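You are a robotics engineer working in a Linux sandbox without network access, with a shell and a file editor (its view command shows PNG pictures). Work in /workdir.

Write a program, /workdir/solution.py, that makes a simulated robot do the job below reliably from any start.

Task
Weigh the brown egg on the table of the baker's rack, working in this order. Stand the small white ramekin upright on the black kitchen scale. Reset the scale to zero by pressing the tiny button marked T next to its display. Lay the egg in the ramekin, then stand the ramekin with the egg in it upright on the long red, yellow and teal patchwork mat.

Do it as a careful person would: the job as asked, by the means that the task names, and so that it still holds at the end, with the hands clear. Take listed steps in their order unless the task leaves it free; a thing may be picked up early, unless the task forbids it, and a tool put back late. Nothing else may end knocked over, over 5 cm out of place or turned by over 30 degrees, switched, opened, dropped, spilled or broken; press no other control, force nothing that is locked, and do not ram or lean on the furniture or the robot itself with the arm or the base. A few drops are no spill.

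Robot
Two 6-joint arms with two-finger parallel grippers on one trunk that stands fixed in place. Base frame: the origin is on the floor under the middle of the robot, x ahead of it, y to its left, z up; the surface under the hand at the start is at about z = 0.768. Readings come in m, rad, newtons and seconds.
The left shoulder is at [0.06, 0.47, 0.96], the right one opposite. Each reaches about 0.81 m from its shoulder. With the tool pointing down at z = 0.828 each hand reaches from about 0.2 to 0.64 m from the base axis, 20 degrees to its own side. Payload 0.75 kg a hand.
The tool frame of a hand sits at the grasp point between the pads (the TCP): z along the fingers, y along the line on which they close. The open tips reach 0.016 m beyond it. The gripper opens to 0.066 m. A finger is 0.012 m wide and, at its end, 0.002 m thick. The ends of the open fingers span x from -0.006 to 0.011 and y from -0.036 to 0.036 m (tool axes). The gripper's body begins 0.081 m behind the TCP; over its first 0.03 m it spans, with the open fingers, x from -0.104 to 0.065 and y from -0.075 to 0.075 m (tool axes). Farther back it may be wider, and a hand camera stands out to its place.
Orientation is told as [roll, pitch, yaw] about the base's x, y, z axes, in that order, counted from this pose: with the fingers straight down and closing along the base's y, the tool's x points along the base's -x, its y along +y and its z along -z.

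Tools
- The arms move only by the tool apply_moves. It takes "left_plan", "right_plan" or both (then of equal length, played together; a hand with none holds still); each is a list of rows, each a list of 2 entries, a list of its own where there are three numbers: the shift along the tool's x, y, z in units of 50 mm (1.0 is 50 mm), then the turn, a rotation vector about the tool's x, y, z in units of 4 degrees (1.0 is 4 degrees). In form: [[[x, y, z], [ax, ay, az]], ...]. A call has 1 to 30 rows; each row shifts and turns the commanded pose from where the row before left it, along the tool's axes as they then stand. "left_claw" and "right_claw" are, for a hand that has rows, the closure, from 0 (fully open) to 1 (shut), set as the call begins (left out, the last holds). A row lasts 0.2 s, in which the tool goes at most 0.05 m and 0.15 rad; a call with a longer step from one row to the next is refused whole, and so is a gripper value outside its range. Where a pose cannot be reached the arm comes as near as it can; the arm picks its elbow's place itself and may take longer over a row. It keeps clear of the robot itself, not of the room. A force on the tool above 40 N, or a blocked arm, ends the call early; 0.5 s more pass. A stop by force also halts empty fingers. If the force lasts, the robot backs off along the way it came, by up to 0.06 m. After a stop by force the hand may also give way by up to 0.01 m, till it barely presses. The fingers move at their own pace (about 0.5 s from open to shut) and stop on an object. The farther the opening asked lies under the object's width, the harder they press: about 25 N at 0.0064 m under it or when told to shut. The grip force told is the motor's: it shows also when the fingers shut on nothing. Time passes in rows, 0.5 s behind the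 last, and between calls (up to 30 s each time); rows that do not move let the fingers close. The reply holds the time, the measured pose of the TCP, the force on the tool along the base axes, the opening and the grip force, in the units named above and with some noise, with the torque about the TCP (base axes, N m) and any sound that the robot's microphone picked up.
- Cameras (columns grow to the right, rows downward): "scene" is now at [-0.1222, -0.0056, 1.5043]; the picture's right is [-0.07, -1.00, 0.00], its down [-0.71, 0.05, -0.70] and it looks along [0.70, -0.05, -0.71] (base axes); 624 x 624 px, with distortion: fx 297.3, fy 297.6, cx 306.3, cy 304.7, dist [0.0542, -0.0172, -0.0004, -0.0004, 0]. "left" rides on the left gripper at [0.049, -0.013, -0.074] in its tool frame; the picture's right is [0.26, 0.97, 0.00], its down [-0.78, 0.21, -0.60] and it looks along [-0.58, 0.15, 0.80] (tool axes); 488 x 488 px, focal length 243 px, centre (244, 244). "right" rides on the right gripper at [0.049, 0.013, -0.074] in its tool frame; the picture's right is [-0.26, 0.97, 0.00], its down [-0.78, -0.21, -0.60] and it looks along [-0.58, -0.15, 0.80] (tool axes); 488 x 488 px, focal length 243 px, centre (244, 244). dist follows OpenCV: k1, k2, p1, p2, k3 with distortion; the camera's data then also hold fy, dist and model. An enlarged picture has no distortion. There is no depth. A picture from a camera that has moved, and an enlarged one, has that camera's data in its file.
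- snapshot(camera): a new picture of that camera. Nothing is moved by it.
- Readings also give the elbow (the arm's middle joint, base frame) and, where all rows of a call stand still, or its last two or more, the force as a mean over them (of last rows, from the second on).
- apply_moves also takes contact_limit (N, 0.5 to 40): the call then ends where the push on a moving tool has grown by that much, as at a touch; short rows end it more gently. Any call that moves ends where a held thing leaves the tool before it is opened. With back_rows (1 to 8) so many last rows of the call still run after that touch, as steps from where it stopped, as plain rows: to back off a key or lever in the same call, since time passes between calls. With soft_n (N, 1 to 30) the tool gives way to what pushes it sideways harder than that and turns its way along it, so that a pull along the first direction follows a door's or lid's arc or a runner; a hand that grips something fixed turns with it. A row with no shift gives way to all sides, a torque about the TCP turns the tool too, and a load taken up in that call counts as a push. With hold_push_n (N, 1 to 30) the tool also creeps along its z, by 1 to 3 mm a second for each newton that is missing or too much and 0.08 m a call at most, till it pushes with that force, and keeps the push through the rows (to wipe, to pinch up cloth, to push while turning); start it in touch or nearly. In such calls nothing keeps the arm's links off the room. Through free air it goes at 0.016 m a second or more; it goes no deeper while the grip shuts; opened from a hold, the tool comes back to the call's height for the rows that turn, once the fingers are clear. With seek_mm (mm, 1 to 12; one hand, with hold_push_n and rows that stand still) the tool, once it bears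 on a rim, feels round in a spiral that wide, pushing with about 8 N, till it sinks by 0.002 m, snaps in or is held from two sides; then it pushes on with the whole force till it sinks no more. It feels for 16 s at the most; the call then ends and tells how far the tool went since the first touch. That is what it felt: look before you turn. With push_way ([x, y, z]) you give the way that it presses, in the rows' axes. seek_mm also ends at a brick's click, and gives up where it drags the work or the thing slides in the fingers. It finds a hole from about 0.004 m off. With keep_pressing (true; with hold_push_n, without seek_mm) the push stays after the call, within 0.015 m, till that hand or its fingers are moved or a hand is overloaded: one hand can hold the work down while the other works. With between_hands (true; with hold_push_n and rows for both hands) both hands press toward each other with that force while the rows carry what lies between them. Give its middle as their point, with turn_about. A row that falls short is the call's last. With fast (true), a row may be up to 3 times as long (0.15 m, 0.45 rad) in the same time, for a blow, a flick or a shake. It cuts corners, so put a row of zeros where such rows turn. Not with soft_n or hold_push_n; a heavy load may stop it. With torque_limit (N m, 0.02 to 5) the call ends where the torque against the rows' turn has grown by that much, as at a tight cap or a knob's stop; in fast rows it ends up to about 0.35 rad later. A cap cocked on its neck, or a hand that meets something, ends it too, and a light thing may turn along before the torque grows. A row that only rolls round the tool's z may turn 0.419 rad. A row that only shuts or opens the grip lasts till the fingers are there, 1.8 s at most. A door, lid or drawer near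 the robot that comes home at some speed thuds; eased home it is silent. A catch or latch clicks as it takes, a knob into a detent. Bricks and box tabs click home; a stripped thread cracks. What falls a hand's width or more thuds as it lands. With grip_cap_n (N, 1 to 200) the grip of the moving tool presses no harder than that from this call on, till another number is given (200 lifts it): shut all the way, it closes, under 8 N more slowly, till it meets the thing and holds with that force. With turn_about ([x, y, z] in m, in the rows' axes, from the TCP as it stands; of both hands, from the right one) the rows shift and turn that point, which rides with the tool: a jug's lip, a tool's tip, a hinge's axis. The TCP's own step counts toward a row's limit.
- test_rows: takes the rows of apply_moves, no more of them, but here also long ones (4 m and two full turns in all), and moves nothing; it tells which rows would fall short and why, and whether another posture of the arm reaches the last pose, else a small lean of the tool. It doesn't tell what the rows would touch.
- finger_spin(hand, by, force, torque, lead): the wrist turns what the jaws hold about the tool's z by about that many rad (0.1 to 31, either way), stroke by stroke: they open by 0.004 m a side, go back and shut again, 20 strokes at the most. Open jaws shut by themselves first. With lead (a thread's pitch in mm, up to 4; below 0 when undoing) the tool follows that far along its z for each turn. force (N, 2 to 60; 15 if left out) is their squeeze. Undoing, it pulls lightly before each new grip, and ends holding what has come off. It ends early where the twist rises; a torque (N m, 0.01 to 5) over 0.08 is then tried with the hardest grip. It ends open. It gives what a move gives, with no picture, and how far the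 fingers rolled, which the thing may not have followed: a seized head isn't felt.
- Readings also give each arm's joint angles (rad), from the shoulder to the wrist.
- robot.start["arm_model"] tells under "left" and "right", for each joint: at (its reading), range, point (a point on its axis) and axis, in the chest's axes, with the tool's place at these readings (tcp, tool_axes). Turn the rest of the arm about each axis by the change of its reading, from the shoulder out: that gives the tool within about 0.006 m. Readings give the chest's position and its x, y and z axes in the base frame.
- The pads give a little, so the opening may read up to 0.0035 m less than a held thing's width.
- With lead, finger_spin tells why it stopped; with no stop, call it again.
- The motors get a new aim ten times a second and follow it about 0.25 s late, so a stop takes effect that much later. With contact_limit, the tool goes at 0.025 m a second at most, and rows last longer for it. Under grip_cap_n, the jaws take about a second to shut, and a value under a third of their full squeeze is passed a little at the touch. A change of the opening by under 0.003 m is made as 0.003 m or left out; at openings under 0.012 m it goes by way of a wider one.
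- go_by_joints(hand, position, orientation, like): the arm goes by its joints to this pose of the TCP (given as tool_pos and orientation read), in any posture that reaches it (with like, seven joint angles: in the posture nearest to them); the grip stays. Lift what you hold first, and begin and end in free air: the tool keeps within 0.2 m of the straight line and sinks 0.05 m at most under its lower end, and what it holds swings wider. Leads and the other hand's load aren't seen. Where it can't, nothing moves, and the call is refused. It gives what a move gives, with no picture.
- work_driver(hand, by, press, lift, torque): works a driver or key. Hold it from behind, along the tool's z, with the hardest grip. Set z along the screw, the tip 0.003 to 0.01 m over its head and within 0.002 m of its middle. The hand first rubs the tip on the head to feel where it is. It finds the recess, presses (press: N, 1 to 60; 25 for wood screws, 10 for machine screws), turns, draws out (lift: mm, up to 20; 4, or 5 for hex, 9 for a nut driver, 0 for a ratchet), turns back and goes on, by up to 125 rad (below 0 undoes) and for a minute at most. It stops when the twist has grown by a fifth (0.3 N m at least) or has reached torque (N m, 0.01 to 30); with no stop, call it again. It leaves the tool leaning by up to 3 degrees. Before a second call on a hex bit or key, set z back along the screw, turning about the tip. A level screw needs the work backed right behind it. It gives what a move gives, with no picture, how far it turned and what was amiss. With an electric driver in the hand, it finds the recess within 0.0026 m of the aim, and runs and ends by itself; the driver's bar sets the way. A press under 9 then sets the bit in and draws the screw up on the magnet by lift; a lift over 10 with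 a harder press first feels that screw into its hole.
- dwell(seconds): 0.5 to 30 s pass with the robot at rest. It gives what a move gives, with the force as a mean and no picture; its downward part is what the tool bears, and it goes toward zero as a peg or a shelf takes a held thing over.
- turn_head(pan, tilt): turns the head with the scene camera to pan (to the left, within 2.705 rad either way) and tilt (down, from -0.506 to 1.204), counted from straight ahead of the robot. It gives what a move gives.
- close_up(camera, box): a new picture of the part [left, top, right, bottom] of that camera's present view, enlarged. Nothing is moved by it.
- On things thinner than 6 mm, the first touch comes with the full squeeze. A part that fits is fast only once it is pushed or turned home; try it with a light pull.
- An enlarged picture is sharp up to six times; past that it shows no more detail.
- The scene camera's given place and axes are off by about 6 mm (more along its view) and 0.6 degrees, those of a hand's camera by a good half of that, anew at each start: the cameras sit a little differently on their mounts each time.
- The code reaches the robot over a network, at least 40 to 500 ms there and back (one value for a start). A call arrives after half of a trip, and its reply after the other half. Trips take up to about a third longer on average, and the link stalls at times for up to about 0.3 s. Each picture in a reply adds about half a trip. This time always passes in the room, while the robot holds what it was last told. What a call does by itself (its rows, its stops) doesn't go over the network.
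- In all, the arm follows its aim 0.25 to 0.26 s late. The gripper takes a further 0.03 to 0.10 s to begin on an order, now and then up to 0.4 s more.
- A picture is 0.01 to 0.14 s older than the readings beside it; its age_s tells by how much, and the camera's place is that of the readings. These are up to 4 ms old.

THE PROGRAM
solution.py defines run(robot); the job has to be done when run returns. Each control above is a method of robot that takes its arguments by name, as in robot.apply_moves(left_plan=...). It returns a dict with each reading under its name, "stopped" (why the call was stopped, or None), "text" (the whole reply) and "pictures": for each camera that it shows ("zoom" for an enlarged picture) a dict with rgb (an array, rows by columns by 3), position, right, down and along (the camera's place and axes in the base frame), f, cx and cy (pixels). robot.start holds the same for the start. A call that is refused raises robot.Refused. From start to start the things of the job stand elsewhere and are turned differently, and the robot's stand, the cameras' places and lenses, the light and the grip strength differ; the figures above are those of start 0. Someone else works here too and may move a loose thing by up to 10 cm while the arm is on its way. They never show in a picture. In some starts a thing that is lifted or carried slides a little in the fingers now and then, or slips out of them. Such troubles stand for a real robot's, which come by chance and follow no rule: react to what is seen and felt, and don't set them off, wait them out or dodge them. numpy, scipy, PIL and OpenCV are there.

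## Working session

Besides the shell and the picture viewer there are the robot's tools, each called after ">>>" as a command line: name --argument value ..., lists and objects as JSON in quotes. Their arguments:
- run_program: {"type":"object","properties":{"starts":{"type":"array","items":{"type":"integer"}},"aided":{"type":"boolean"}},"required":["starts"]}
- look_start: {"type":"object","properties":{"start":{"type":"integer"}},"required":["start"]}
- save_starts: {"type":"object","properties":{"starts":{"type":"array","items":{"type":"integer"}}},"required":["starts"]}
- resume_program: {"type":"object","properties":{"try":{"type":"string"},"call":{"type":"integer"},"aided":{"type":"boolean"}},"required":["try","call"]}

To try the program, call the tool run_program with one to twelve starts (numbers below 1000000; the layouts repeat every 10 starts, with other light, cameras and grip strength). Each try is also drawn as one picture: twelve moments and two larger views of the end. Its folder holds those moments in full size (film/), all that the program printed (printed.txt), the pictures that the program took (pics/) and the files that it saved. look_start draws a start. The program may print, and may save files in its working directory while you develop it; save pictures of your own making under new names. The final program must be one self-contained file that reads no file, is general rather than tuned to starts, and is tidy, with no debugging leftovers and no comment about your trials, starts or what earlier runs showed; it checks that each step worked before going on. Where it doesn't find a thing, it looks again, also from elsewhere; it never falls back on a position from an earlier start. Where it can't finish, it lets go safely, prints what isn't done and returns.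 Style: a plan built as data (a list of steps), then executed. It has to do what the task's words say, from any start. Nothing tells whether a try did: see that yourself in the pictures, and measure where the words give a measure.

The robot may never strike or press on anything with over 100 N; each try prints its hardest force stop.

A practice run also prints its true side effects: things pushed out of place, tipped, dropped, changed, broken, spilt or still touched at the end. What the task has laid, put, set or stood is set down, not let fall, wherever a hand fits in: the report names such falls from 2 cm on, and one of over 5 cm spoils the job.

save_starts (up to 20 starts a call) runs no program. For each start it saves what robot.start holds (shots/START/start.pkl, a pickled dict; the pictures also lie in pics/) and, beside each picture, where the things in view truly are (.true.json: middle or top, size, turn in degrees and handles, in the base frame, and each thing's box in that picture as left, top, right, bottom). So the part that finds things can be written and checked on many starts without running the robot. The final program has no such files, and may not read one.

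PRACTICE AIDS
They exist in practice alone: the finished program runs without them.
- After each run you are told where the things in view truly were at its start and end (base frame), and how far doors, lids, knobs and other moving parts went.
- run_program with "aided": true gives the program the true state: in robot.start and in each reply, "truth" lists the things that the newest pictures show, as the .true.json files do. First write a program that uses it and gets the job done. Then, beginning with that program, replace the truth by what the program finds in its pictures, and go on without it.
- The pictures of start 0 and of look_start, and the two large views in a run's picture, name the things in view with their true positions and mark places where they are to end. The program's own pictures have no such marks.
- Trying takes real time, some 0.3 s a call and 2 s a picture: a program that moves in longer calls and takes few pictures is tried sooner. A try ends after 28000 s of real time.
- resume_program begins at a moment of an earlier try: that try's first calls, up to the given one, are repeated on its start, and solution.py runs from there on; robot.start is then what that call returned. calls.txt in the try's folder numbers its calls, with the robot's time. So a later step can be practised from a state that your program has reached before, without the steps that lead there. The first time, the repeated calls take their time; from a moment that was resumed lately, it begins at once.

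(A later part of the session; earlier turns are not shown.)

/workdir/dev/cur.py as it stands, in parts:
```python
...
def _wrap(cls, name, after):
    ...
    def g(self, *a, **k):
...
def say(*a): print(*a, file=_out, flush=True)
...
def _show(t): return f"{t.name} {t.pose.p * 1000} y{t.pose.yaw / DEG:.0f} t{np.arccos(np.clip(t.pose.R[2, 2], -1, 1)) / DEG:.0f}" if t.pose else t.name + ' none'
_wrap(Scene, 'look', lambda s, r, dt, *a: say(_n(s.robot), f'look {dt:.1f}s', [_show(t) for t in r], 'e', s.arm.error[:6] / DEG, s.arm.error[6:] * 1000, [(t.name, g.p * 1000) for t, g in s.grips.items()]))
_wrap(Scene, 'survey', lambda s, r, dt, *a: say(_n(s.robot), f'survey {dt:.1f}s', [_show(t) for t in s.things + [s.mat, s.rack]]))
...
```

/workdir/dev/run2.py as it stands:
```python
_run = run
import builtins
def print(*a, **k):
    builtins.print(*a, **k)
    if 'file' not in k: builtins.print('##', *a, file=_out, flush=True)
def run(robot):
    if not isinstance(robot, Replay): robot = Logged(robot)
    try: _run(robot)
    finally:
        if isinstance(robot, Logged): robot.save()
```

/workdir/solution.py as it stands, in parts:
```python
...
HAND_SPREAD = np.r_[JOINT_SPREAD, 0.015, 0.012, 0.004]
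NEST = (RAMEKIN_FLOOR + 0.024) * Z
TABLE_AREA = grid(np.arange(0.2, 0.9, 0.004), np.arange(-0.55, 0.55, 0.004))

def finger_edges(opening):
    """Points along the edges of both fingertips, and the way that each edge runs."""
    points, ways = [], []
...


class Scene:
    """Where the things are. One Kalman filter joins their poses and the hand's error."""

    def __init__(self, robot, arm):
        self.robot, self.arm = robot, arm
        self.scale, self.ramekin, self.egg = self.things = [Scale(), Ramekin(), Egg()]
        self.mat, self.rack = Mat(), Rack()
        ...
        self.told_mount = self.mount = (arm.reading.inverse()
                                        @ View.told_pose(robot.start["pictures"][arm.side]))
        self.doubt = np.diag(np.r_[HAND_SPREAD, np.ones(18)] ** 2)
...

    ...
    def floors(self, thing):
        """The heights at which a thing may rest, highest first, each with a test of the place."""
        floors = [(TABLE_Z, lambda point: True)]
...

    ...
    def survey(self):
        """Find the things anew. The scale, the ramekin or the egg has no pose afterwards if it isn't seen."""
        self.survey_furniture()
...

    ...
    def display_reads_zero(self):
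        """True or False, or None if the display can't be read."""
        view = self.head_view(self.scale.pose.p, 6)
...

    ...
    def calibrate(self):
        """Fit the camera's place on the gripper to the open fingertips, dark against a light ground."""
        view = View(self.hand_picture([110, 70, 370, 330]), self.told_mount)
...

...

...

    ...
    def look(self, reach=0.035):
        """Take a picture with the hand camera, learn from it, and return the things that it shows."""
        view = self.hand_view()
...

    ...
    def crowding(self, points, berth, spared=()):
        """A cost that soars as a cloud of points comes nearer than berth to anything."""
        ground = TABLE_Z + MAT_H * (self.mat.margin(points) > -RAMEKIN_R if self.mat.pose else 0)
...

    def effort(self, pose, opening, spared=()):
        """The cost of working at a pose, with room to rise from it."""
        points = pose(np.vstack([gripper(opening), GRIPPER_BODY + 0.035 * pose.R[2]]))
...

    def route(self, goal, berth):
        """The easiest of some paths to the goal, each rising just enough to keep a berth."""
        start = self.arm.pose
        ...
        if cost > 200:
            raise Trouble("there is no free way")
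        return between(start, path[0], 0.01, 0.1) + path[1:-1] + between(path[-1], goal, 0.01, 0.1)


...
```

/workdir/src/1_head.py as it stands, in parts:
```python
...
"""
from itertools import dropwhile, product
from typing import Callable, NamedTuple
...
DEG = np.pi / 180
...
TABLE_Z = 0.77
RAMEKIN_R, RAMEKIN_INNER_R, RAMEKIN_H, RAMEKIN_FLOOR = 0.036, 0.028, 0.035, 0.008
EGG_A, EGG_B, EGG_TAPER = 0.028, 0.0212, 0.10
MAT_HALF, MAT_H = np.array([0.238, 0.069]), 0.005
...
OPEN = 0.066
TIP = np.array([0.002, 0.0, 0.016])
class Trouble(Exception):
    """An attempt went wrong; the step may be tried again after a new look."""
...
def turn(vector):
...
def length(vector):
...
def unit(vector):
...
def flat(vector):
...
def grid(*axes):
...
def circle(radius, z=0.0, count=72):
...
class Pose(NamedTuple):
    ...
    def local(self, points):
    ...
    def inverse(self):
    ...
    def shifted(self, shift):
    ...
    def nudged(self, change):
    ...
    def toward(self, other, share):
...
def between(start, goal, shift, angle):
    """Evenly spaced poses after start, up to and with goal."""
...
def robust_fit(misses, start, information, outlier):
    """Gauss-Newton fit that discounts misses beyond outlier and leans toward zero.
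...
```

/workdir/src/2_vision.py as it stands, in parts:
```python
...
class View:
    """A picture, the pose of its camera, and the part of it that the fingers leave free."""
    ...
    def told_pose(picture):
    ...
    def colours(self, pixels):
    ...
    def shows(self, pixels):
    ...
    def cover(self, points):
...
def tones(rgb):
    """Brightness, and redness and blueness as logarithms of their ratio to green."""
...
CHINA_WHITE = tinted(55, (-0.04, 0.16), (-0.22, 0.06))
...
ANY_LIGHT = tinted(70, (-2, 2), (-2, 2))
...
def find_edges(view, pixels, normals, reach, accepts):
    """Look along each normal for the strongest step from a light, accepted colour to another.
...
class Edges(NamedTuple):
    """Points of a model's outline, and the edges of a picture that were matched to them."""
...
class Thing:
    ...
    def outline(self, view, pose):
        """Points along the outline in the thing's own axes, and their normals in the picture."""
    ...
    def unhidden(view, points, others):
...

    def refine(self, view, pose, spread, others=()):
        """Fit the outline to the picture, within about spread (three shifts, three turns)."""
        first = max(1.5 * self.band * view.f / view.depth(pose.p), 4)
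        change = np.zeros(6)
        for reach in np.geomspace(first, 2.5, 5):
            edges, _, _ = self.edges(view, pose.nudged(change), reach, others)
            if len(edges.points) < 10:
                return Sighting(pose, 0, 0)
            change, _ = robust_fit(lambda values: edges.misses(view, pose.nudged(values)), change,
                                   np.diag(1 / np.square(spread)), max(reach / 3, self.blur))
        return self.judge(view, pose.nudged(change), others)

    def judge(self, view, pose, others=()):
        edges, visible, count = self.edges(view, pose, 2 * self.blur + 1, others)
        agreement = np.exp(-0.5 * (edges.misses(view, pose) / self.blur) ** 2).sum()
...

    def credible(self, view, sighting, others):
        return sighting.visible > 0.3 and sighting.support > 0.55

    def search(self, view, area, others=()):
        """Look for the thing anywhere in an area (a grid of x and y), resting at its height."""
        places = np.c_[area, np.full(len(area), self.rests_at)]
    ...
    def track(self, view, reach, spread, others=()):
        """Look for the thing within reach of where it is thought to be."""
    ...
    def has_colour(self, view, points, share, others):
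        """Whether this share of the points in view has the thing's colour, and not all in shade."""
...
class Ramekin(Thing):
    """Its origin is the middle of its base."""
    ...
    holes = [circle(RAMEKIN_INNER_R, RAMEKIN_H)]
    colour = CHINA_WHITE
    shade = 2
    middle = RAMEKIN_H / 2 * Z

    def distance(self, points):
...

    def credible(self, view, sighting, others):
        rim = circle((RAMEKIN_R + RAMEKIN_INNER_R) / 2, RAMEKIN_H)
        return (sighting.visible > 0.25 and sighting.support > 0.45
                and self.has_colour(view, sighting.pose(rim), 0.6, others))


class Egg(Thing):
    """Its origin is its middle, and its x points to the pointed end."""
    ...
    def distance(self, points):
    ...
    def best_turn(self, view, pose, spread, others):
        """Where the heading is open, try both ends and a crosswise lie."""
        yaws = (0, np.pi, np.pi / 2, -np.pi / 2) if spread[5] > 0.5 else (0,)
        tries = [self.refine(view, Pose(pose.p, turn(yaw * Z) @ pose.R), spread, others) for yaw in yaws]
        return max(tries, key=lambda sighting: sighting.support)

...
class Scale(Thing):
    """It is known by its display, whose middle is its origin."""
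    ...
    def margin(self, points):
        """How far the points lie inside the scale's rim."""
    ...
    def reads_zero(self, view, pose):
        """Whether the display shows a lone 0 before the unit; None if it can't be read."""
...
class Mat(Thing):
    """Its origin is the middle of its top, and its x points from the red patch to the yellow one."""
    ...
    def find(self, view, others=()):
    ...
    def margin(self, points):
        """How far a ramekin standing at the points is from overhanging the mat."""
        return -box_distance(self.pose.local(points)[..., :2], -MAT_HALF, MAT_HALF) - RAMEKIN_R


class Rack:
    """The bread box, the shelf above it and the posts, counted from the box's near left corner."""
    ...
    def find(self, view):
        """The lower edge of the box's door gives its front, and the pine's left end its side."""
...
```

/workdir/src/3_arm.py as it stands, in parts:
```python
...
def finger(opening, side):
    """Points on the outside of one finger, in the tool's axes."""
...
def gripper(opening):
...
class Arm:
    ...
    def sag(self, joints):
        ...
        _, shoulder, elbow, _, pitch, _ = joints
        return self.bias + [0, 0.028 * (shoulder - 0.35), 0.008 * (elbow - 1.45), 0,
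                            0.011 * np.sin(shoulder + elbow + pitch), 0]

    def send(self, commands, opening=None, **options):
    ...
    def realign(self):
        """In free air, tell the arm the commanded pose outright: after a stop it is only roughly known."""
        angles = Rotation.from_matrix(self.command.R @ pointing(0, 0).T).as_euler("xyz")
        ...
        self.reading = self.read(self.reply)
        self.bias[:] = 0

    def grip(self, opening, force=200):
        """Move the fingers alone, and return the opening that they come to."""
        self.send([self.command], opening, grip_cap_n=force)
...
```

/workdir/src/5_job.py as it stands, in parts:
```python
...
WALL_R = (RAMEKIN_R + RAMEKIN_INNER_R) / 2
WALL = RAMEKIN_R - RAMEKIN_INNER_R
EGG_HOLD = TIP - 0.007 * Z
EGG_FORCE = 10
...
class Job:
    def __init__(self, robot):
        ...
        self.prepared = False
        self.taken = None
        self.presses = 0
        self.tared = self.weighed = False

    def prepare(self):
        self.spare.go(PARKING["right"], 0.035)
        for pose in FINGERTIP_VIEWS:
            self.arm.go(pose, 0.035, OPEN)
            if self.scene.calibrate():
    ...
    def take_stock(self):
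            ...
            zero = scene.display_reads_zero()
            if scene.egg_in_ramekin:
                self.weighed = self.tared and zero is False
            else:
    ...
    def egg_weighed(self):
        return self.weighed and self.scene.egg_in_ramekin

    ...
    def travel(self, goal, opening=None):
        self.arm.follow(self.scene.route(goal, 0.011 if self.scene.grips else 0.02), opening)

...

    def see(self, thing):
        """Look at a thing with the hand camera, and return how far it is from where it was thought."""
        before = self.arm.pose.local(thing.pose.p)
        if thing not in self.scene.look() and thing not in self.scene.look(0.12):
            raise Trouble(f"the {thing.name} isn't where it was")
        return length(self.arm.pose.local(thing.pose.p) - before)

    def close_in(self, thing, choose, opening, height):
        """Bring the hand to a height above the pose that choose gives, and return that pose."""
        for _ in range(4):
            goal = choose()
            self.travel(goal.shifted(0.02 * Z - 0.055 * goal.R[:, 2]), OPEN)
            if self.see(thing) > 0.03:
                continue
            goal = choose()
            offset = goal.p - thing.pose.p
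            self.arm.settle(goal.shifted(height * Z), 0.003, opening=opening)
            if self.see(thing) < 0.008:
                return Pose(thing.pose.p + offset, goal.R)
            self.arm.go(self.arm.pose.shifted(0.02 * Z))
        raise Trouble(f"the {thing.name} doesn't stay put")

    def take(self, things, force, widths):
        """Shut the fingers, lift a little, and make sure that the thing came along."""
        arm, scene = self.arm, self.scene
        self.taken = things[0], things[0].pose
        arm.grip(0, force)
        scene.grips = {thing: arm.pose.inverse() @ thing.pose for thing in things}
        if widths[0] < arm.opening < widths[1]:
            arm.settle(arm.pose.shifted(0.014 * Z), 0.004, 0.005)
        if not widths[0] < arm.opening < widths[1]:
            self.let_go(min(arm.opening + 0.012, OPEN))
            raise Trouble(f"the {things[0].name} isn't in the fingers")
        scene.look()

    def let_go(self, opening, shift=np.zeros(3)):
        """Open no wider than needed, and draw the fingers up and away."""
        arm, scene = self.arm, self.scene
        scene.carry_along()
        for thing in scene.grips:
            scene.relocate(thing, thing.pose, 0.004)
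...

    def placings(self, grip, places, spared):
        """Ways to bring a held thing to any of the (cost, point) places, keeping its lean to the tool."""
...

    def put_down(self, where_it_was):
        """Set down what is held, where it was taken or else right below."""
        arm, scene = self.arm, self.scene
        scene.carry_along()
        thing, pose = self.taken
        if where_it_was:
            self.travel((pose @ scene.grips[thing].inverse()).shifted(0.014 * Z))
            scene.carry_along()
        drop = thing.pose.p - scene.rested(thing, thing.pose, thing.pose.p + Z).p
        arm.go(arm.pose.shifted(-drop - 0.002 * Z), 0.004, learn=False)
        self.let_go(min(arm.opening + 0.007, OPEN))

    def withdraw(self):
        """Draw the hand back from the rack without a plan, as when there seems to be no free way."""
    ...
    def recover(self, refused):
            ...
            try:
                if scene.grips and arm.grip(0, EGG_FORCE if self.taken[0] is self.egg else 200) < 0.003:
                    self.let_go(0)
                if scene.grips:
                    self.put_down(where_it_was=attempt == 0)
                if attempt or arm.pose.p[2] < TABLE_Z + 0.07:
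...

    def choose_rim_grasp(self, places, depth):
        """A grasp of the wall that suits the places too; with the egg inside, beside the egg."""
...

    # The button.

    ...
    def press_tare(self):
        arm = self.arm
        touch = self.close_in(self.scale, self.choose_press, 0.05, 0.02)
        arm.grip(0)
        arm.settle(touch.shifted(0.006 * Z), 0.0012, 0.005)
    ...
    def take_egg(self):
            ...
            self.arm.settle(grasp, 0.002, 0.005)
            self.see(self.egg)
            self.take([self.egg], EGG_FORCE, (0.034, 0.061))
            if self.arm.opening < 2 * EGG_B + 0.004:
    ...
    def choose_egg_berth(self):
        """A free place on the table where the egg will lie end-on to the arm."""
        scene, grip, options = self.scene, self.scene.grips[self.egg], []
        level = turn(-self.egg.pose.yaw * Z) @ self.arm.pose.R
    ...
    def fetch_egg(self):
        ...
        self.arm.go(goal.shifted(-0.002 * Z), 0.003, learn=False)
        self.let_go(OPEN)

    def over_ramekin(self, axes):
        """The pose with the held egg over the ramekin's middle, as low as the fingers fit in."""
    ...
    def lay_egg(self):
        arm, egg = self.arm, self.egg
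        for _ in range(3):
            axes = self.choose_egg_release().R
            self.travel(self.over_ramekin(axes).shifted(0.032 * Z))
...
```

```bash
cd /workdir && python3 - <<'EOF'
def sub(path, old, new):
    s=open(path).read(); assert s.count(old)==1, (path, old, s.count(old)); open(path,'w').write(s.replace(old,new))
sub('src/1_head.py','from itertools import','from functools import lru_cache\nfrom itertools import')
sub('src/1_head.py','MAT_HALF, MAT_H','NEST = (RAMEKIN_FLOOR + 0.024) * Z\nMAT_HALF, MAT_H')
sub('src/3_arm.py','''        return self.bias + [0, 0.028 * (shoulder - 0.35), 0.008 * (elbow - 1.45), 0,
                            0.011 * np.sin(shoulder + elbow + pitch), 0]
''','''        return self.bias + [0, 0.005 + 0.027 * np.sin(shoulder), 0.0075, 0,
                            0.0036 * np.sin(shoulder + elbow + pitch), 0]
''')
sub('src/3_arm.py','''In free air, tell the arm the commanded pose outright: after a stop it is only roughly known.''','''Set the commanded pose outright, in free air; at first and after a stop it is only guessed.''')
sub('src/3_arm.py','''        self.bias[:] = 0
''','''        self.bias[:] = 0
        if self.reply["stopped"]:
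            raise Trouble(f"the {self.side} arm stopped: {self.reply['stopped']}")
''')
sub('src/2_vision.py','''    def credible(self, view, sighting, others):
        rim = circle((RAMEKIN_R + RAMEKIN_INNER_R) / 2, RAMEKIN_H)
        return (sighting.visible > 0.25 and sighting.support > 0.45
                and self.has_colour(view, sighting.pose(rim), 0.6, others))
''','''    def refine(self, view, pose, spread, others=()):
        """Being round, it keeps the heading that it is given."""
        return super().refine(view, pose, np.r_[spread[:5], 1e-4], others)

    def credible(self, view, sighting, others):
        return (sighting.visible > 0.25 and sighting.support > 0.45
                and self.has_colour(view, sighting.pose(self.rim), 0.6, others))

    def looks_filled(self, view):
        """Whether something clearly redder than the rim stands in its mouth."""
        crown, rim = (np.median(tones(view.colours(view.pixels(self.pose(points))))[1])
                      for points in (circle(0.009, NEST[2] + 0.01), self.rim))
        return crown - rim > 0.11
''')
sub('src/2_vision.py','''    colour = CHINA_WHITE
    shade = 2
''','''    rim = circle((RAMEKIN_R + RAMEKIN_INNER_R) / 2, RAMEKIN_H)
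    colour = CHINA_WHITE
    shade = 2
''')
sub('src/2_vision.py','''        """Where the heading is open, try both ends and a crosswise lie."""
        yaws = (0, np.pi, np.pi / 2, -np.pi / 2) if spread[5] > 0.5 else (0,)
        tries = [self.refine(view, Pose(pose.p, turn(yaw * Z) @ pose.R), spread, others) for yaw in yaws]
''','''        """The more the heading is in doubt, the more ways are tried: both ends, then crosswise."""
        yaws = (0, np.pi, np.pi / 2, -np.pi / 2)[:4 if spread[5] > 0.5 else 2 if spread[5] > 0.16 else 1]
        tries = [self.refine(view, Pose(pose.p, pose.R @ turn(yaw * Z)), spread, others) for yaw in yaws]
''')
EOF
cat > src/4_scene.py <<'EOF'


# ---------------------------------------------------------------------------- keeping track

def spread(shift, height, tilt, yaw):
    return np.array([shift, shift, height, tilt, tilt, yaw])


JOINT_SPREAD = np.array([0.5, 0.5, 0.5, 2.0, 2.0, 2.0]) * DEG
HAND_SPREAD = np.r_[JOINT_SPREAD, 0.015, 0.012, 0.004]
TABLE_AREA = grid(np.arange(0.2, 0.9, 0.004), np.arange(-0.55, 0.55, 0.004))


def finger_edges(opening):
    """Points along the edges of both fingertips, and the way that each edge runs."""
    points, ways = [], []
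    for side in (-1, 1):
        front, back = (np.array([x, side * opening / 2, TIP[2]]) for x in (0.007, -0.0029))
        for start, way in [(front, back - front), (back, 0.02 * np.array([-0.336, side * 0.087, -1])),
                           (front + side * 0.0014 * Y, 0.02 * np.array([0.206, side * 0.429, -1]))]:
            points += [start + share * way for share in np.linspace(0.15, 0.85, 12)]
            ways += [unit(way)] * 12
    return np.array(points), np.array(ways)


class Scene:
    """Where the things are. One Kalman filter joins their poses and the hand's error.

    A held thing has the pose grip in the tool's axes; an egg in the ramekin has the pose
    nested in the ramekin's.
    """

    def __init__(self, robot, arm):
        self.robot, self.arm = robot, arm
        self.scale, self.ramekin, self.egg = self.things = [Scale(), Ramekin(), Egg()]
        self.mat, self.rack = Mat(), Rack()
        self.held = self.grip = self.nested = self.head = None
        self.told_mount = self.mount = (arm.reading.inverse()
                                        @ View.told_pose(robot.start["pictures"][arm.side]))
        self.doubt = np.diag(np.r_[HAND_SPREAD, np.ones(18)] ** 2)
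        self.looked_from = arm.joints(arm.reading)

    def slot(self, thing):
        first = 9 + 6 * self.things.index(thing)
        return slice(first, first + 6)

    def others(self, thing):
        return [other for other in (self.ramekin, self.egg) if other is not thing and other.pose]

    @property
    def missing(self):
        return [thing for thing in [self.mat, self.rack] + self.things if not thing.pose]

    def carry_along(self):
        if self.held:
            self.held.pose = self.arm.pose @ self.grip
        if self.nested and self.ramekin.pose:
            self.egg.pose = self.ramekin.pose @ self.nested

    def relocate(self, thing, pose, shift):
        """Take a new pose for a thing, good to about shift, and forget what was known of it."""
        thing.pose, slot = pose, self.slot(thing)
        tilt, yaw = {self.scale: (0.003, 0.05), self.ramekin: (0.003, 0.001), self.egg: (0.02, 0.2)}[thing]
        self.doubt[slot] = self.doubt[:, slot] = 0
        self.doubt[slot, slot] = np.diag(spread(shift, 0.0005, tilt, yaw) ** 2)
        self.carry_along()

    def distrust_hand(self):
        self.doubt[:9, :9] += np.diag((HAND_SPREAD / 2) ** 2)

    # What stands on what.

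    def floors(self, thing):
        """The heights at which a thing may rest, highest first, each with a test of the place."""
        floors = [(TABLE_Z, lambda point: True)]
        if thing is not self.scale:
            if self.mat.pose:
                floors.append((self.mat.rests_at, lambda point: self.mat.margin(point) > -RAMEKIN_R))
            if self.scale.pose:
                floors.append((self.scale.rests_at, lambda point: self.scale.margin(point) > 0))
        if thing is self.egg and self.ramekin.pose:
            floors.append((self.ramekin.pose.p[2] + NEST[2] - EGG_B, self.over_ramekin))
        return [(height + thing.rests_at - TABLE_Z, test) for height, test in floors[::-1]]

    def over_ramekin(self, point):
        return length(flat(point - self.ramekin.pose.p)) < 0.015

    def rested(self, thing, pose, eye=None):
        """The pose at which the thing rests on something: right below, or as seen from the eye."""
        eye = pose.p + Z if eye is None else eye
        for height, test in self.floors(thing):
            point = eye + (pose.p - eye) * (height - eye[2]) / (pose.p[2] - eye[2])
            if test(point):
                return Pose(point, turn(pose.yaw * Z))

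    def release(self):
        """Note that the held thing has come to rest right below the hand."""
        self.carry_along()
        thing, self.held = self.held, None
        if thing is self.egg and self.over_ramekin(thing.pose.p):
            self.nested = Pose(NEST, self.ramekin.pose.R.T @ thing.pose.R)
        self.relocate(thing, self.rested(thing, thing.pose), 0.004)

    # The head camera.

    def aim_head(self, pan):
        self.robot.turn_head(pan=pan, tilt=0.85)
        self.head = View(self.robot.snapshot(camera="scene")["pictures"]["scene"])

    def head_view(self, point, zoom):
        size = np.array(self.head.free.shape[::-1])
        half = size.min() / zoom / 2
        centre = np.clip(self.head.pixels(point), half, size - half)
        box = np.r_[centre - half, centre + half].round().astype(int).tolist()
        return View(self.robot.close_up(camera="scene", box=box)["pictures"]["zoom"])

    def find_furniture(self, view, things):
        for thing in things:
            sighting = thing.find(view)
            thing.pose = sighting.pose if sighting else thing.pose

    def survey(self):
        """Find the things anew. The scale, the ramekin or the egg has no pose afterwards if it isn't seen."""
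        self.find_furniture(self.head_view(np.array([0.52, 0, TABLE_Z]), 1.8), [self.mat, self.rack])
        view_at = lru_cache()(lambda y: self.head_view(np.array([0.5, y, TABLE_Z]), 3.1))
        for thing in self.things:
            if thing is self.egg and self.ramekin.pose and self.check_nest(self.head_view(self.ramekin.pose.p, 6)):
                break
            if not any(self.confirm(thing, view) or self.search(thing, view)
                       for view in map(view_at, (0.12, -0.25, 0.4))):
                thing.pose = None

    def check_nest(self, view):
        """Whether the egg is in the ramekin."""
        if self.ramekin.looks_filled(view):
            self.nested = self.nested or Pose(NEST, turn(np.pi / 2 * Y))
            self.carry_along()
        elif self.nested:
            self.nested = self.egg.pose = None
        return self.nested

    def confirm(self, thing, view):
        """Whether the thing is still where it was thought to be."""
        if not thing.pose:
            return False
        others, slot = self.others(thing), self.slot(thing)
        sighting = thing.refine(view, thing.pose, spread(0.006, 0.006, 0.01, 0.1), others)
        self.doubt[slot, slot] += np.diag(spread(0.002, 0, 0, 0.01) ** 2)
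        return (thing.credible(view, sighting, others) and sighting.support > 0.7
                and length(sighting.pose.p - thing.pose.p) < 0.008)

    def search(self, thing, view, shift=0.005):
        """Look for the thing all over the table."""
        area = TABLE_AREA
        if self.rack.pose:
            area = area[self.rack.distance(np.c_[area, np.full(len(area), TABLE_Z + 0.02)]) > 0]
        sighting = thing.search(view, area, self.others(thing) if thing is self.egg else ())
        if sighting:
            self.relocate(thing, self.rested(thing, sighting.pose, view.camera.p), shift)
        return sighting

    def display_reads_zero(self):
        """True or False, or None if the display can't be read."""
        view = self.head_view(self.scale.pose.p, 6)
        sighting = self.scale.track(view, 0.02, spread(0.02, 0.001, 0.001, 0.1))
        return sighting and self.scale.reads_zero(view, sighting.pose)

    # The hand camera.

    def hand_picture(self, box=None):
        side = self.arm.side
        picture = (self.robot.close_up(camera=side, box=box)["pictures"]["zoom"] if box
                   else self.robot.snapshot(camera=side)["pictures"][side])
        self.arm.reading = View.told_pose(picture) @ self.told_mount.inverse()
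        return picture

    def calibrate(self):
        """Fit the camera's place on the gripper to the open fingertips, dark against a light ground."""
        view = View(self.hand_picture([110, 70, 370, 330]), self.told_mount)
        points, ways = finger_edges(OPEN)
        middles = np.repeat([finger(OPEN, side).mean(0) for side in (-1, 1)], len(points) // 2, 0)
        change = np.zeros(6)
        for reach in (36, 24, 14, 8, 4, 3):
            camera = self.told_mount.nudged(change)
            pixels = view.pixels(points, camera)
            normals = unit(view.pixels(points + 0.001 * ways, camera) - pixels)[:, ::-1] * [1, -1]
            normals *= np.sign(np.sum(normals * (view.pixels(middles, camera) - pixels), 1))[:, None]
            pixels, found = find_edges(view, pixels, normals, reach, ANY_LIGHT)
            edges = Edges(points[found], pixels[found], normals[found])

            def misses(values):
                return edges.misses(view, Pose(np.zeros(3)), self.told_mount.nudged(values))

            change, _ = robust_fit(misses, change, np.diag(9 / spread(0.004, 0.004, 0.007, 0.007) ** 2), reach / 3)
        if np.sum(abs(misses(change)) < 1.5) < 0.6 * len(points):
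            return False
        self.mount = self.told_mount.nudged(change)
        return True

    def hand_view(self):
        view = View(self.hand_picture(), self.mount)
        for side, part in product((-1, 1), (finger, knuckle)):
            view.cover(part(self.arm.opening, side))
        view.camera = self.arm.pose @ self.mount
        self.carry_along()
        return view

    def search_by_hand(self):
        view = self.hand_view()
        self.find_furniture(view, [thing for thing in (self.mat, self.rack) if not thing.pose])
        for thing in self.things:
            if not thing.pose and self.search(thing, view, 0.02) and thing is self.ramekin:
                self.check_nest(view)

    def look(self, reach=0.035):
        """Take a picture with the hand camera, learn from it, and return the things that it shows."""
        view = self.hand_view()
        joints = self.arm.joints(self.arm.reading)
        drift = min(0.03 + 0.4 * length(joints - self.looked_from), 0.5) * np.r_[JOINT_SPREAD, [0.003] * 3]
        self.doubt[:9, :9] += np.diag(drift ** 2)
        self.looked_from = joints
        seen = [self.held] if self.held and self.check_grip(view) else []
        for thing in self.things:
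            if thing is not self.held and not (thing is self.egg and self.nested) and self.locate(thing, view, reach):
                seen.append(thing)
                view.camera = self.arm.pose @ self.mount
        return seen

    def check_grip(self, view):
        sighting = self.held.track(view, 0.012, spread(0.006, 0.006, 0.15, 0.15), self.others(self.held))
        if sighting:
            self.grip = self.arm.pose.inverse() @ sighting.pose
            self.carry_along()
        return sighting

    def locate(self, thing, view, reach):
        turns = np.sqrt(np.diag(self.doubt)[self.slot(thing)][3:] + 0.04 ** 2)
        sighting = thing.track(view, reach, np.r_[[0.02] * 3, turns], self.others(thing))
        if not sighting:
            return False
        if sighting.pose.R[:, 0] @ thing.pose.R[:, 0] < 0:
            thing.pose = Pose(thing.pose.p, thing.pose.R @ turn(np.pi * Z))
        if not self.fuse(thing, view, sighting.pose):
            self.relocate(thing, self.rested(thing, sighting.pose), 0.03)
            return self.fuse(thing, view, sighting.pose)
        return True

    def fuse(self, thing, view, seen):
        """Correct the hand and the things by one sighting, unless that would be too big a surprise."""
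        slot = self.slot(thing)
        points, normals = thing.outline(view, seen)
        clear = thing.unhidden(view, seen(points), self.others(thing))
        edges = Edges(points[clear], view.pixels(seen(points[clear])), normals[clear])

        def misses(values):
            camera = self.arm.true_pose(self.arm.error + values[:9]) @ self.mount
            return edges.misses(view, thing.pose.nudged(values[slot]), camera) / 3

        information = np.linalg.inv(self.doubt)
        change, known = robust_fit(misses, np.zeros(len(information)), information, 1000)
        if change @ information @ change > 25:
            return False
        self.doubt = np.linalg.inv(known)
        self.arm.error += change[:9]
        for each in self.things:
            each.pose = each.pose and each.pose.nudged(change[self.slot(each)])
        self.carry_along()
        return True

    # Room to move.

    def crowding(self, points, berth, spared=()):
        """A cost that soars as a cloud of points comes nearer than berth to anything."""
        spared = [*spared, self.held]
        if self.nested and self.ramekin in spared:
            spared.append(self.egg)
        ground = TABLE_Z + MAT_H * (self.mat.margin(points) > -RAMEKIN_R if self.mat.pose else 0)
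        gaps = [points[..., 2] - ground] + ([self.rack.distance(points) - 0.006] if self.rack.pose else [])
        gaps += [thing.distance(points) for thing in self.things if thing.pose and thing not in spared]
        return sum((berth / np.maximum(gap.min(-1), 0.001)) ** 3 for gap in gaps)

    def effort(self, pose, opening, spared=()):
        """The cost of working at a pose, with room to rise from it."""
        points = pose(np.vstack([gripper(opening), GRIPPER_BODY + 0.035 * pose.R[2]]))
        return self.arm.strain(pose) + self.crowding(points, 0.009, spared)

    def route(self, goal, berth):
        """The easiest of some paths to the goal, each rising just enough to keep a berth."""
        start = self.arm.pose
        shape = np.vstack([gripper(self.arm.opening)] + ([self.grip(self.held.hull[::5])] if self.held else []))
        middle, lifts = start.toward(goal, 0.5), np.arange(0, 0.1, 0.004)
        dip = min(start.p[2], goal.p[2]) - middle.p[2]
        routes = []
        for detour in np.vstack([np.zeros(3), dip * Z, circle(0.06, dip, 6), circle(0.13, dip, 6)]):
            via = middle.shifted(detour)
            path = [start] + between(start, via, 0.018, 0.12) + between(via, goal, 0.018, 0.12)
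            costs = np.array([self.crowding(pose(shape) + lifts[:, None, None] * Z, berth) for pose in path])
            least = lifts[(costs + 2 * lifts / berth).argmin(1)]
            apart = abs(np.subtract.outer(*[np.arange(len(path))] * 2))
            rise = (least - 0.012 * apart).max(1)
            path = [pose.shifted(height * Z) for pose, height in zip(path, rise)]
            worst = max(self.arm.strain(pose) + self.crowding(pose(shape), berth / 2) for pose in path[1:])
            routes.append((worst + 100 * rise.max() + 15 * length(flat(detour)), path))
            if routes[-1][0] < 1.5 + self.arm.strain(start) + self.arm.strain(goal):
                break
        cost, path = min(routes, key=lambda route: route[0])
        if cost > 200:
            raise Trouble("there is no free way")
        return between(start, path[0], 0.01, 0.1) + path[1:-1] + between(path[-1], goal, 0.01, 0.1)
EOF
python3 - <<'EOF'
def sub(path, old, new):
    s=open(path).read(); assert s.count(old)==1, (path, old, s.count(old)); open(path,'w').write(s.replace(old,new))
J='/workdir/src/5_job.py'
sub(J,'''WALL = RAMEKIN_R - RAMEKIN_INNER_R
''','')
sub(J,'''        self.taken = None
''','''        self.taken_from = None
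        self.tried_walls = []
''')
sub(J,'''        self.spare.go(PARKING["right"], 0.035)
''','''        self.spare.go(PARKING["right"], 0.035)
        self.arm.realign()
''')
sub(J,'if scene.egg_in_ramekin:\n                self.weighed','if scene.nested:\n                self.weighed')
sub(J,'self.weighed and self.scene.egg_in_ramekin','self.weighed and self.scene.nested')
sub(J,'0.011 if self.scene.grips else','0.011 if self.scene.held else')
s=open(J).read()
a=s.index('    def see(self'); b=s.index('    def placings(')
s=s[:a]+'''    def see(self, thing):
        """Look at a thing with the hand camera, and return how far it is from where it was thought.

        A full hand follows a thing that has been moved; an empty one leaves it to a new survey.
        """
        scene = self.scene
        place, before = thing.pose.p, self.arm.pose.local(thing.pose.p)
        seen = thing in scene.look() or (scene.held and thing in scene.look(0.12))
        if not seen or (not scene.held and length(thing.pose.p - place) > 0.02):
            raise Trouble(f"the {thing.name} isn't where it was")
        return length(self.arm.pose.local(thing.pose.p) - before)

    def close_in(self, thing, choose, opening, height):
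        """Bring the hand to a height above the pose that choose gives, and return that pose."""
        for _ in range(3):
            goal = choose()
            self.travel(goal.shifted(0.02 * Z - 0.055 * goal.R[:, 2]), OPEN)
            self.see(thing)
            goal = choose()
            offset = goal.p - thing.pose.p
            self.arm.settle(goal.shifted(height * Z), 0.003, opening=opening)
            if self.see(thing) < 0.008:
                return Pose(thing.pose.p + offset, goal.R)
            self.arm.go(self.arm.pose.shifted(0.02 * Z))
        raise Trouble(f"the {thing.name} doesn't stay put")

    def take(self, thing, force, widths):
        """Shut the fingers, lift a little, and make sure that the thing came along."""
        arm, scene = self.arm, self.scene
        self.taken_from = thing.pose
        arm.grip(0, force)
        scene.held, scene.grip = thing, arm.pose.inverse() @ thing.pose
        if widths[0] < arm.opening < widths[1]:
            arm.settle(arm.pose.shifted(0.014 * Z), 0.004, 0.005)
        if not widths[0] < arm.opening < widths[1]:
            self.let_go()
            raise Trouble(f"the {thing.name} isn't in the fingers")
        scene.look()

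    def let_go(self, slack=0.007):
        """Open no wider than needed, sparing an egg beside the finger, and draw the hand up."""
        arm, scene = self.arm, self.scene
        beside_egg = scene.held is self.ramekin and scene.nested
        goal = arm.pose.shifted(0.002 * self.off_wall(arm.pose) if beside_egg else 0)
        scene.release()
        arm.go(goal, opening=np.clip(arm.opening + slack, 0.015, OPEN), learn=False)
        arm.go(goal.shifted(0.03 * Z), 0.006)

'''+s[b:]
a=s.index('    def put_down('); b=s.index('    def withdraw(')
s=s[:a]+'''    def put_down(self, where_it_was):
        """Set down what is held, where it was taken or else right below."""
        arm, scene, thing = self.arm, self.scene, self.scene.held
        if where_it_was:
            self.travel((self.taken_from @ scene.grip.inverse()).shifted(0.014 * Z))
        scene.carry_along()
        drop = thing.pose.p - scene.rested(thing, thing.pose).p
        arm.go(arm.pose.shifted(-drop - 0.002 * Z), 0.004, learn=False)
        self.let_go()

'''+s[b:]
s=s.replace('''                if scene.grips and arm.grip(0, EGG_FORCE if self.taken[0] is self.egg else 200) < 0.003:
                    self.let_go(0)
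                if scene.grips:
''','''                if scene.held and arm.grip(0, EGG_FORCE if scene.held is self.egg else 200) < 0.003:
                    self.let_go()
                if scene.held:
''').replace('''        arm, scene = self.arm, self.scene
        for attempt in range(4):
''','''        arm, scene = self.arm, self.scene
        scene.distrust_hand()
        for attempt in range(4):
''')
a=s.index('    def choose_rim_grasp('); b=s.index('    # The button.')
s=s[:a]+'''    def off_wall(self, pose):
        """The way along the closing line that leads out of the ramekin."""
        return unit((pose.p - self.ramekin.pose.p) @ pose.R[:, 1] * pose.R[:, 1])

    def choose_rim_grasp(self, places, depth):
        """A grasp of the wall that suits the places too; with the egg inside, beside the egg."""
        ramekin, options = self.ramekin, []
        for tilt, side in product(np.arange(0, 46, 5) * DEG, (-1, 1)):
            grip = self.rim_grasp(0, tilt, side, depth).inverse() @ Pose(ramekin.pose.p)
            later = min(cost for cost, _ in self.placings(grip, places, [ramekin]))
            for swing in np.arange(-100, 101, 10) * DEG:
                pose = self.rim_grasp(self.outward(ramekin.pose.p) + swing, tilt, side, depth)
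                cost = later + swing ** 2 / 2 + 2 * tilt ** 2 + self.scene.effort(pose, 0.03, [ramekin])
                if self.scene.nested:
                    gap = self.egg.distance(pose(finger(0.012, -side))).min()
                    cost += (max(0.002 - gap, 0) / 0.0012) ** 2
                    cost += sum(6 * max(self.off_wall(pose) @ wall, 0) ** 12 for wall in self.tried_walls)
                options.append((cost, pose))
        return cheapest(options, "take the ramekin")

    def take_ramekin(self, places):
        arm, scene, ramekin = self.arm, self.scene, self.ramekin
        depth, opening, tolerance = (0.009, 0.016, 0.001) if scene.nested else (0.018, 0.032, 0.003)
        grasp = self.close_in(ramekin, lambda: self.choose_rim_grasp(places(self), depth), opening, 0.032)
        arm.settle(grasp.shifted((depth + 0.006) * Z), tolerance, 0.004)
        if scene.nested:
            self.tried_walls.append(self.off_wall(grasp))
        arm.go(grasp, 0.003, learn=False)
        self.take(ramekin, 200, (0.003, 0.014))
        if scene.grip.local(TIP)[2] > RAMEKIN_H - 0.0035:
            raise Trouble("the fingers have too little of the rim")

    def stand_ramekin(self, places):
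        arm, scene = self.arm, self.scene

        def choose():
            return cheapest(self.placings(scene.grip, places(self), []), "stand the ramekin there")

        self.travel(choose().shifted(0.014 * Z))
        scene.look()
        goal = choose()
        arm.settle(goal.shifted(0.008 * Z), 0.003, 0.01)
        arm.go(goal.shifted(-0.004 * Z), 0.003, learn=False)
        self.let_go(0.007 if scene.nested else 0.02)

'''+s[b:]
s=s.replace('''            self.see(self.egg)
            self.take([self.egg], EGG_FORCE''','''            self.scene.look()
            self.take(self.egg, EGG_FORCE''')
s=s.replace('scene, grip, options = self.scene, self.scene.grips[self.egg], []','scene, grip, options = self.scene, self.scene.grip, []')
s=s.replace('self.scene.grips[self.egg]','self.scene.grip').replace('self.let_go(OPEN)','self.let_go(0.02)')
s=s.replace('over_ramekin','egg_over_ramekin')
a=s.index('        self.let_go(min(arm.opening + 0.007, OPEN))\n        wedged')
s=s[:a]+'        self.let_go()\n'
s=s.replace('arm, egg = self.arm, self.egg\n        for _ in range(3):\n            axes','arm = self.arm\n        for _ in range(3):\n            axes')
open(J,'w').write(s)
T='/workdir/dev/trace.py'
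sub(T,"[(t.name, g.p * 1000) for t, g in s.grips.items()]","(s.grip.p * 1000, round(s.grip.local(TIP)[2] * 1000, 1)) if s.held else ''")
s=open(T).read()+"_wrap(Ramekin, 'looks_filled', lambda s, r, dt, v: say('  filled', r, [round(float(np.median(tones(v.colours(v.pixels(s.pose(p))))[1])), 2) for p in (circle(0.009, NEST[2] + 0.01), s.rim)]))\n"
open(T,'w').write(s)
EOF
grep -n "grips\|egg_in_ramekin\|WALL\b" src/*.py; cat dev/trace.py dev/run2.py > dev/cur.py; ./build.sh dev/cur.py; python3 -m pyflakes solution.py 2>/dev/null | head
```

```text
(no output)
```

>>> run_program --starts '[6,9,4]' --aided true

```text
start 6: the program ran to its end; ended at 242 s after 112 calls; force stops 0; side effects: none; picture: runs/012_start6/film.png
truly, at the start (base frame, m): ramekin middle [0.38, 0.01, 0.787], turned 90.0 degrees; kitchen scale pan top [0.488, 0.16, 0.788], turned -90.0 degrees; kitchen scale tare button middle [0.384, 0.105, 0.789], slid to -0.0 (shut 0.0, open 0.002); hen egg middle [0.653, 0.009, 0.791], turned -153.0 degrees; quilted table mat middle [0.431, -0.283, 0.773], its own corners [[0.502, -0.524, 0.773], [0.501, -0.048, 0.773], [0.363, -0.042, 0.773], [0.364, -0.519, 0.773]], 100% lying open; bread box door middle [0.564, -0.265, 0.882], turned to -0.0 degrees (shut 0.0, open 92.0); kitchen scale middle [0.47, 0.16, 0.779], turned -90.0 degrees; blue canning jar middle [0.615, -0.3, 1.181], turned 90.0 degrees; bread box middle [0.689, -0.265, 0.884], turned -90.0 degrees; mug middle [0.752, -0.145, 1.172], turned 165.0 degrees; mug middle [0.754, -0.311, 1.172], turned 150.0 degrees
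truly, at the end (base frame, m): ramekin middle [0.427, 0.052, 0.798], turned 91.0 degrees; kitchen scale pan top [0.488, 0.16, 0.788], turned -90.0 degrees; kitchen scale tare button middle [0.384, 0.105, 0.789], slid to -0.0 (shut 0.0, open 0.002); hen egg middle [0.653, 0.009, 0.791], turned -153.0 degrees; quilted table mat middle [0.431, -0.283, 0.773], its own corners [[0.502, -0.524, 0.773], [0.501, -0.048, 0.773], [0.363, -0.042, 0.773], [0.364, -0.519, 0.773]], 100% lying open; kitchen scale middle [0.47, 0.16, 0.779], turned -90.0 degrees; bread box door middle [0.564, -0.265, 0.882], turned to -0.0 degrees (shut 0.0, open 92.0); microwave stop button middle [0.501, 0.611, 1.068], slid to -0.0 (shut 0.0, open 0.002); microwave start button middle [0.539, 0.583, 1.068], slid to -0.0 (shut 0.0, open 0.002); microwave timer dial middle [0.513, 0.586, 1.15], turned to 0.0 degrees (shut 0.0, open 270.0); blue canning jar middle [0.615, -0.3, 1.181], turned 90.0 degrees
truly, parts that move: kitchen scale tare button slides from 0 (shut) to 2 (open) mm: -0 at the start, -0 to -0 on the way, -0 at the end; bread box door turns from 0 (shut) to 92 (open) degrees: -0 at the start, -0 to -0 on the way, -0 at the end; microwave stop button slides from 0 (shut) to 2 (open) mm: -0 at the start, -0 to -0 on the way, -0 at the end; microwave start button slides from 0 (shut) to 2 (open) mm: -0 at the start, -0 to -0 on the way, -0 at the end; microwave timer dial turns from 0 (shut) to 270 (open) degrees: 0 at the start, 0 to 0 on the way, 0 at the end
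Next: stand the ramekin on the scale
Trouble: the left arm stopped: stopped in row 8 (left hand): the held thing left the tool; the commanded pose is now the measured one
Next: stand the ramekin on the scale
Trouble: the ramekin isn't where it was
Next: stand the ramekin on the scale
Trouble: the ramekin isn't where it was
Next: stand the ramekin on the scale
Trouble: the ramekin isn't where it was
Next: stand the ramekin on the scale
Trouble: the ramekin isn't where it was
Next: stand the ramekin on the scale
Trouble: the ramekin isn't where it was
Next: stand the ramekin on the scale
Trouble: the ramekin isn't where it was
Next: stand the ramekin on the scale
Trouble: the ramekin isn't where it was
Next: stand the ramekin on the scale
Trouble: the ramekin isn't where it was
Next: stand the ramekin on the scale
Trouble: the ramekin isn't where it was
Next: stand the ramekin on the scale
Trouble: the ramekin isn't where it was
Next: stand the ramekin on the scale
Trouble: the ramekin isn't where it was
Next: stand the ramekin on the scale
Trouble: the ramekin isn't where it was
Not done: stand the ramekin on the scale; reset the scale to zero; lay the egg in the ramekin; stand the ramekin with the egg on the mat

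start 9: the program ran to its end; ended at 631 s after 391 calls; force stops 0; side effects: ramekin tipped; hen egg broken; ramekin was dropped, not set down; picture: runs/012_start9/film.png
truly, at the start (base frame, m): ramekin middle [0.413, 0.073, 0.787], turned 7.0 degrees; kitchen scale pan top [0.538, 0.21, 0.788], turned -90.0 degrees; kitchen scale tare button middle [0.434, 0.155, 0.789], slid to -0.0 (shut 0.0, open 0.002); hen egg middle [0.69, 0.09, 0.791], turned -98.0 degrees; quilted table mat middle [0.481, -0.233, 0.773], its own corners [[0.552, -0.474, 0.773], [0.551, 0.002, 0.773], [0.413, 0.008, 0.773], [0.414, -0.469, 0.773]], 100% lying open; kitchen scale middle [0.52, 0.21, 0.779], turned -90.0 degrees; bread box door middle [0.614, -0.215, 0.882], turned to -0.0 degrees (shut 0.0, open 92.0); blue canning jar middle [0.665, -0.25, 1.181], turned 90.0 degrees
truly, at the end (base frame, m): ramekin middle [0.328, 0.715, 0.035], turned 102.0 degrees; kitchen scale pan top [0.538, 0.21, 0.788], turned -90.0 degrees; kitchen scale tare button middle [0.434, 0.155, 0.789], slid to -0.0 (shut 0.0, open 0.002); hen egg middle [-6.285, 343.448, -59.986], turned -4.0 degrees; quilted table mat middle [0.481, -0.233, 0.773], its own corners [[0.552, -0.474, 0.773], [0.551, 0.002, 0.773], [0.413, 0.008, 0.773], [0.414, -0.469, 0.773]], 100% lying open; kitchen scale middle [0.52, 0.21, 0.779], turned -90.0 degrees; bread box door middle [0.614, -0.215, 0.882], turned to -0.0 degrees (shut 0.0, open 92.0)
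truly, parts that move: kitchen scale tare button slides from 0 (shut) to 2 (open) mm: -0 at the start, -0 to 2 on the way, -0 at the end; bread box door turns from 0 (shut) to 92 (open) degrees: -0 at the start, -0 to -0 on the way, -0 at the end; microwave stop button slides from 0 (shut) to 2 (open) mm: -0 at the start, -0 to -0 on the way, -0 at the end; microwave start button slides from 0 (shut) to 2 (open) mm: -0 at the start, -0 to -0 on the way, -0 at the end; air fryer timer dial turns from 0 (shut) to 240 (open) degrees: 0 at the start, 0 to 0 on the way, 0 at the end; microwave timer dial turns from 0 (shut) to 270 (open) degrees: 0 at the start, 0 to 0 on the way, 0 at the end; air fryer temperature dial turns from 0 (shut) to 250 (open) degrees: 0 at the start, 0 to 0 on the way, 0 at the end; microwave door turns from 0 (shut) to 100 (open) degrees: 0 at the start, 0 to 0 on the way, 0 at the end
Next: stand the ramekin on the scale
Next: reset the scale to zero
Next: lay the egg in the ramekin
Next: stand the ramekin on the scale
Trouble: the ramekin isn't where it was
Next: stand the ramekin on the scale
Trouble: the ramekin isn't where it was
Next: stand the ramekin on the scale
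Trouble: the ramekin isn't where it was
Next: stand the ramekin on the scale
Trouble: the ramekin isn't where it was
Trouble: there is no free way
Next: stand the ramekin on the scale
Trouble: the ramekin isn't where it was
Next: stand the ramekin on the scale
Trouble: the ramekin isn't where it was
Next: stand the ramekin on the scale
Trouble: the ramekin isn't where it was
Next: stand the ramekin on the scale
Trouble: the ramekin isn't where it was
Next: stand the ramekin on the scale
Trouble: the ramekin isn't where it was
Not done: stand the ramekin on the scale; reset the scale to zero; lay the egg in the ramekin; stand the ramekin with the egg on the mat

start 4: the program ran to its end; ended at 252 s after 150 calls; force stops 0; side effects: none; picture: runs/012_start4/film.png
truly, at the start (base frame, m): ramekin middle [0.471, 0.06, 0.787], turned 23.0 degrees; kitchen scale pan top [0.538, 0.21, 0.788], turned -90.0 degrees; kitchen scale tare button middle [0.434, 0.155, 0.789], slid to -0.0 (shut 0.0, open 0.002); hen egg middle [0.601, 0.046, 0.791], turned -169.0 degrees; quilted table mat middle [0.481, -0.233, 0.773], its own corners [[0.552, -0.474, 0.773], [0.551, 0.002, 0.773], [0.413, 0.008, 0.773], [0.414, -0.469, 0.773]], 100% lying open; kitchen scale middle [0.52, 0.21, 0.779], turned -90.0 degrees; bread box door middle [0.614, -0.215, 0.882], turned to -0.0 degrees (shut 0.0, open 92.0); blue canning jar middle [0.665, -0.25, 1.181], turned 90.0 degrees
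truly, at the end (base frame, m): ramekin middle [0.475, -0.063, 0.793], turned -17.0 degrees; kitchen scale pan top [0.538, 0.21, 0.788], turned -90.0 degrees; kitchen scale tare button middle [0.434, 0.155, 0.789], slid to -0.0 (shut 0.0, open 0.002); hen egg middle [0.474, -0.063, 0.806], turned 112.0 degrees; quilted table mat middle [0.481, -0.233, 0.773], its own corners [[0.552, -0.474, 0.773], [0.551, 0.002, 0.773], [0.413, 0.008, 0.773], [0.414, -0.469, 0.773]], 100% lying open; kitchen scale middle [0.52, 0.21, 0.779], turned -90.0 degrees; bread box door middle [0.614, -0.215, 0.882], turned to -0.0 degrees (shut 0.0, open 92.0)
truly, parts that move: kitchen scale tare button slides from 0 (shut) to 2 (open) mm: -0 at the start, -0 to 2 on the way, -0 at the end; bread box door turns from 0 (shut) to 92 (open) degrees: -0 at the start, -0 to -0 on the way, -0 at the end
Next: stand the ramekin on the scale
Next: reset the scale to zero
Next: lay the egg in the ramekin
Next: stand the ramekin with the egg on the mat
Next: lay the egg in the ramekin
Trouble: there is no way to take the egg
Next: lay the egg in the ramekin
Trouble: there is no way to take the egg
Next: lay the egg in the ramekin
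Trouble: there is no way to take the egg
Next: lay the egg in the ramekin
Trouble: there is no way to take the egg
Next: lay the egg in the ramekin
Trouble: there is no way to take the egg
Next: lay the egg in the ramekin
Trouble: there is no way to take the egg
Next: lay the egg in the ramekin
Trouble: there is no way to take the egg
Next: lay the egg in the ramekin
Trouble: there is no way to take the egg
Next: lay the egg in the ramekin
Trouble: there is no way to take the egg
Not done: lay the egg in the ramekin; stand the ramekin with the egg on the mat
```

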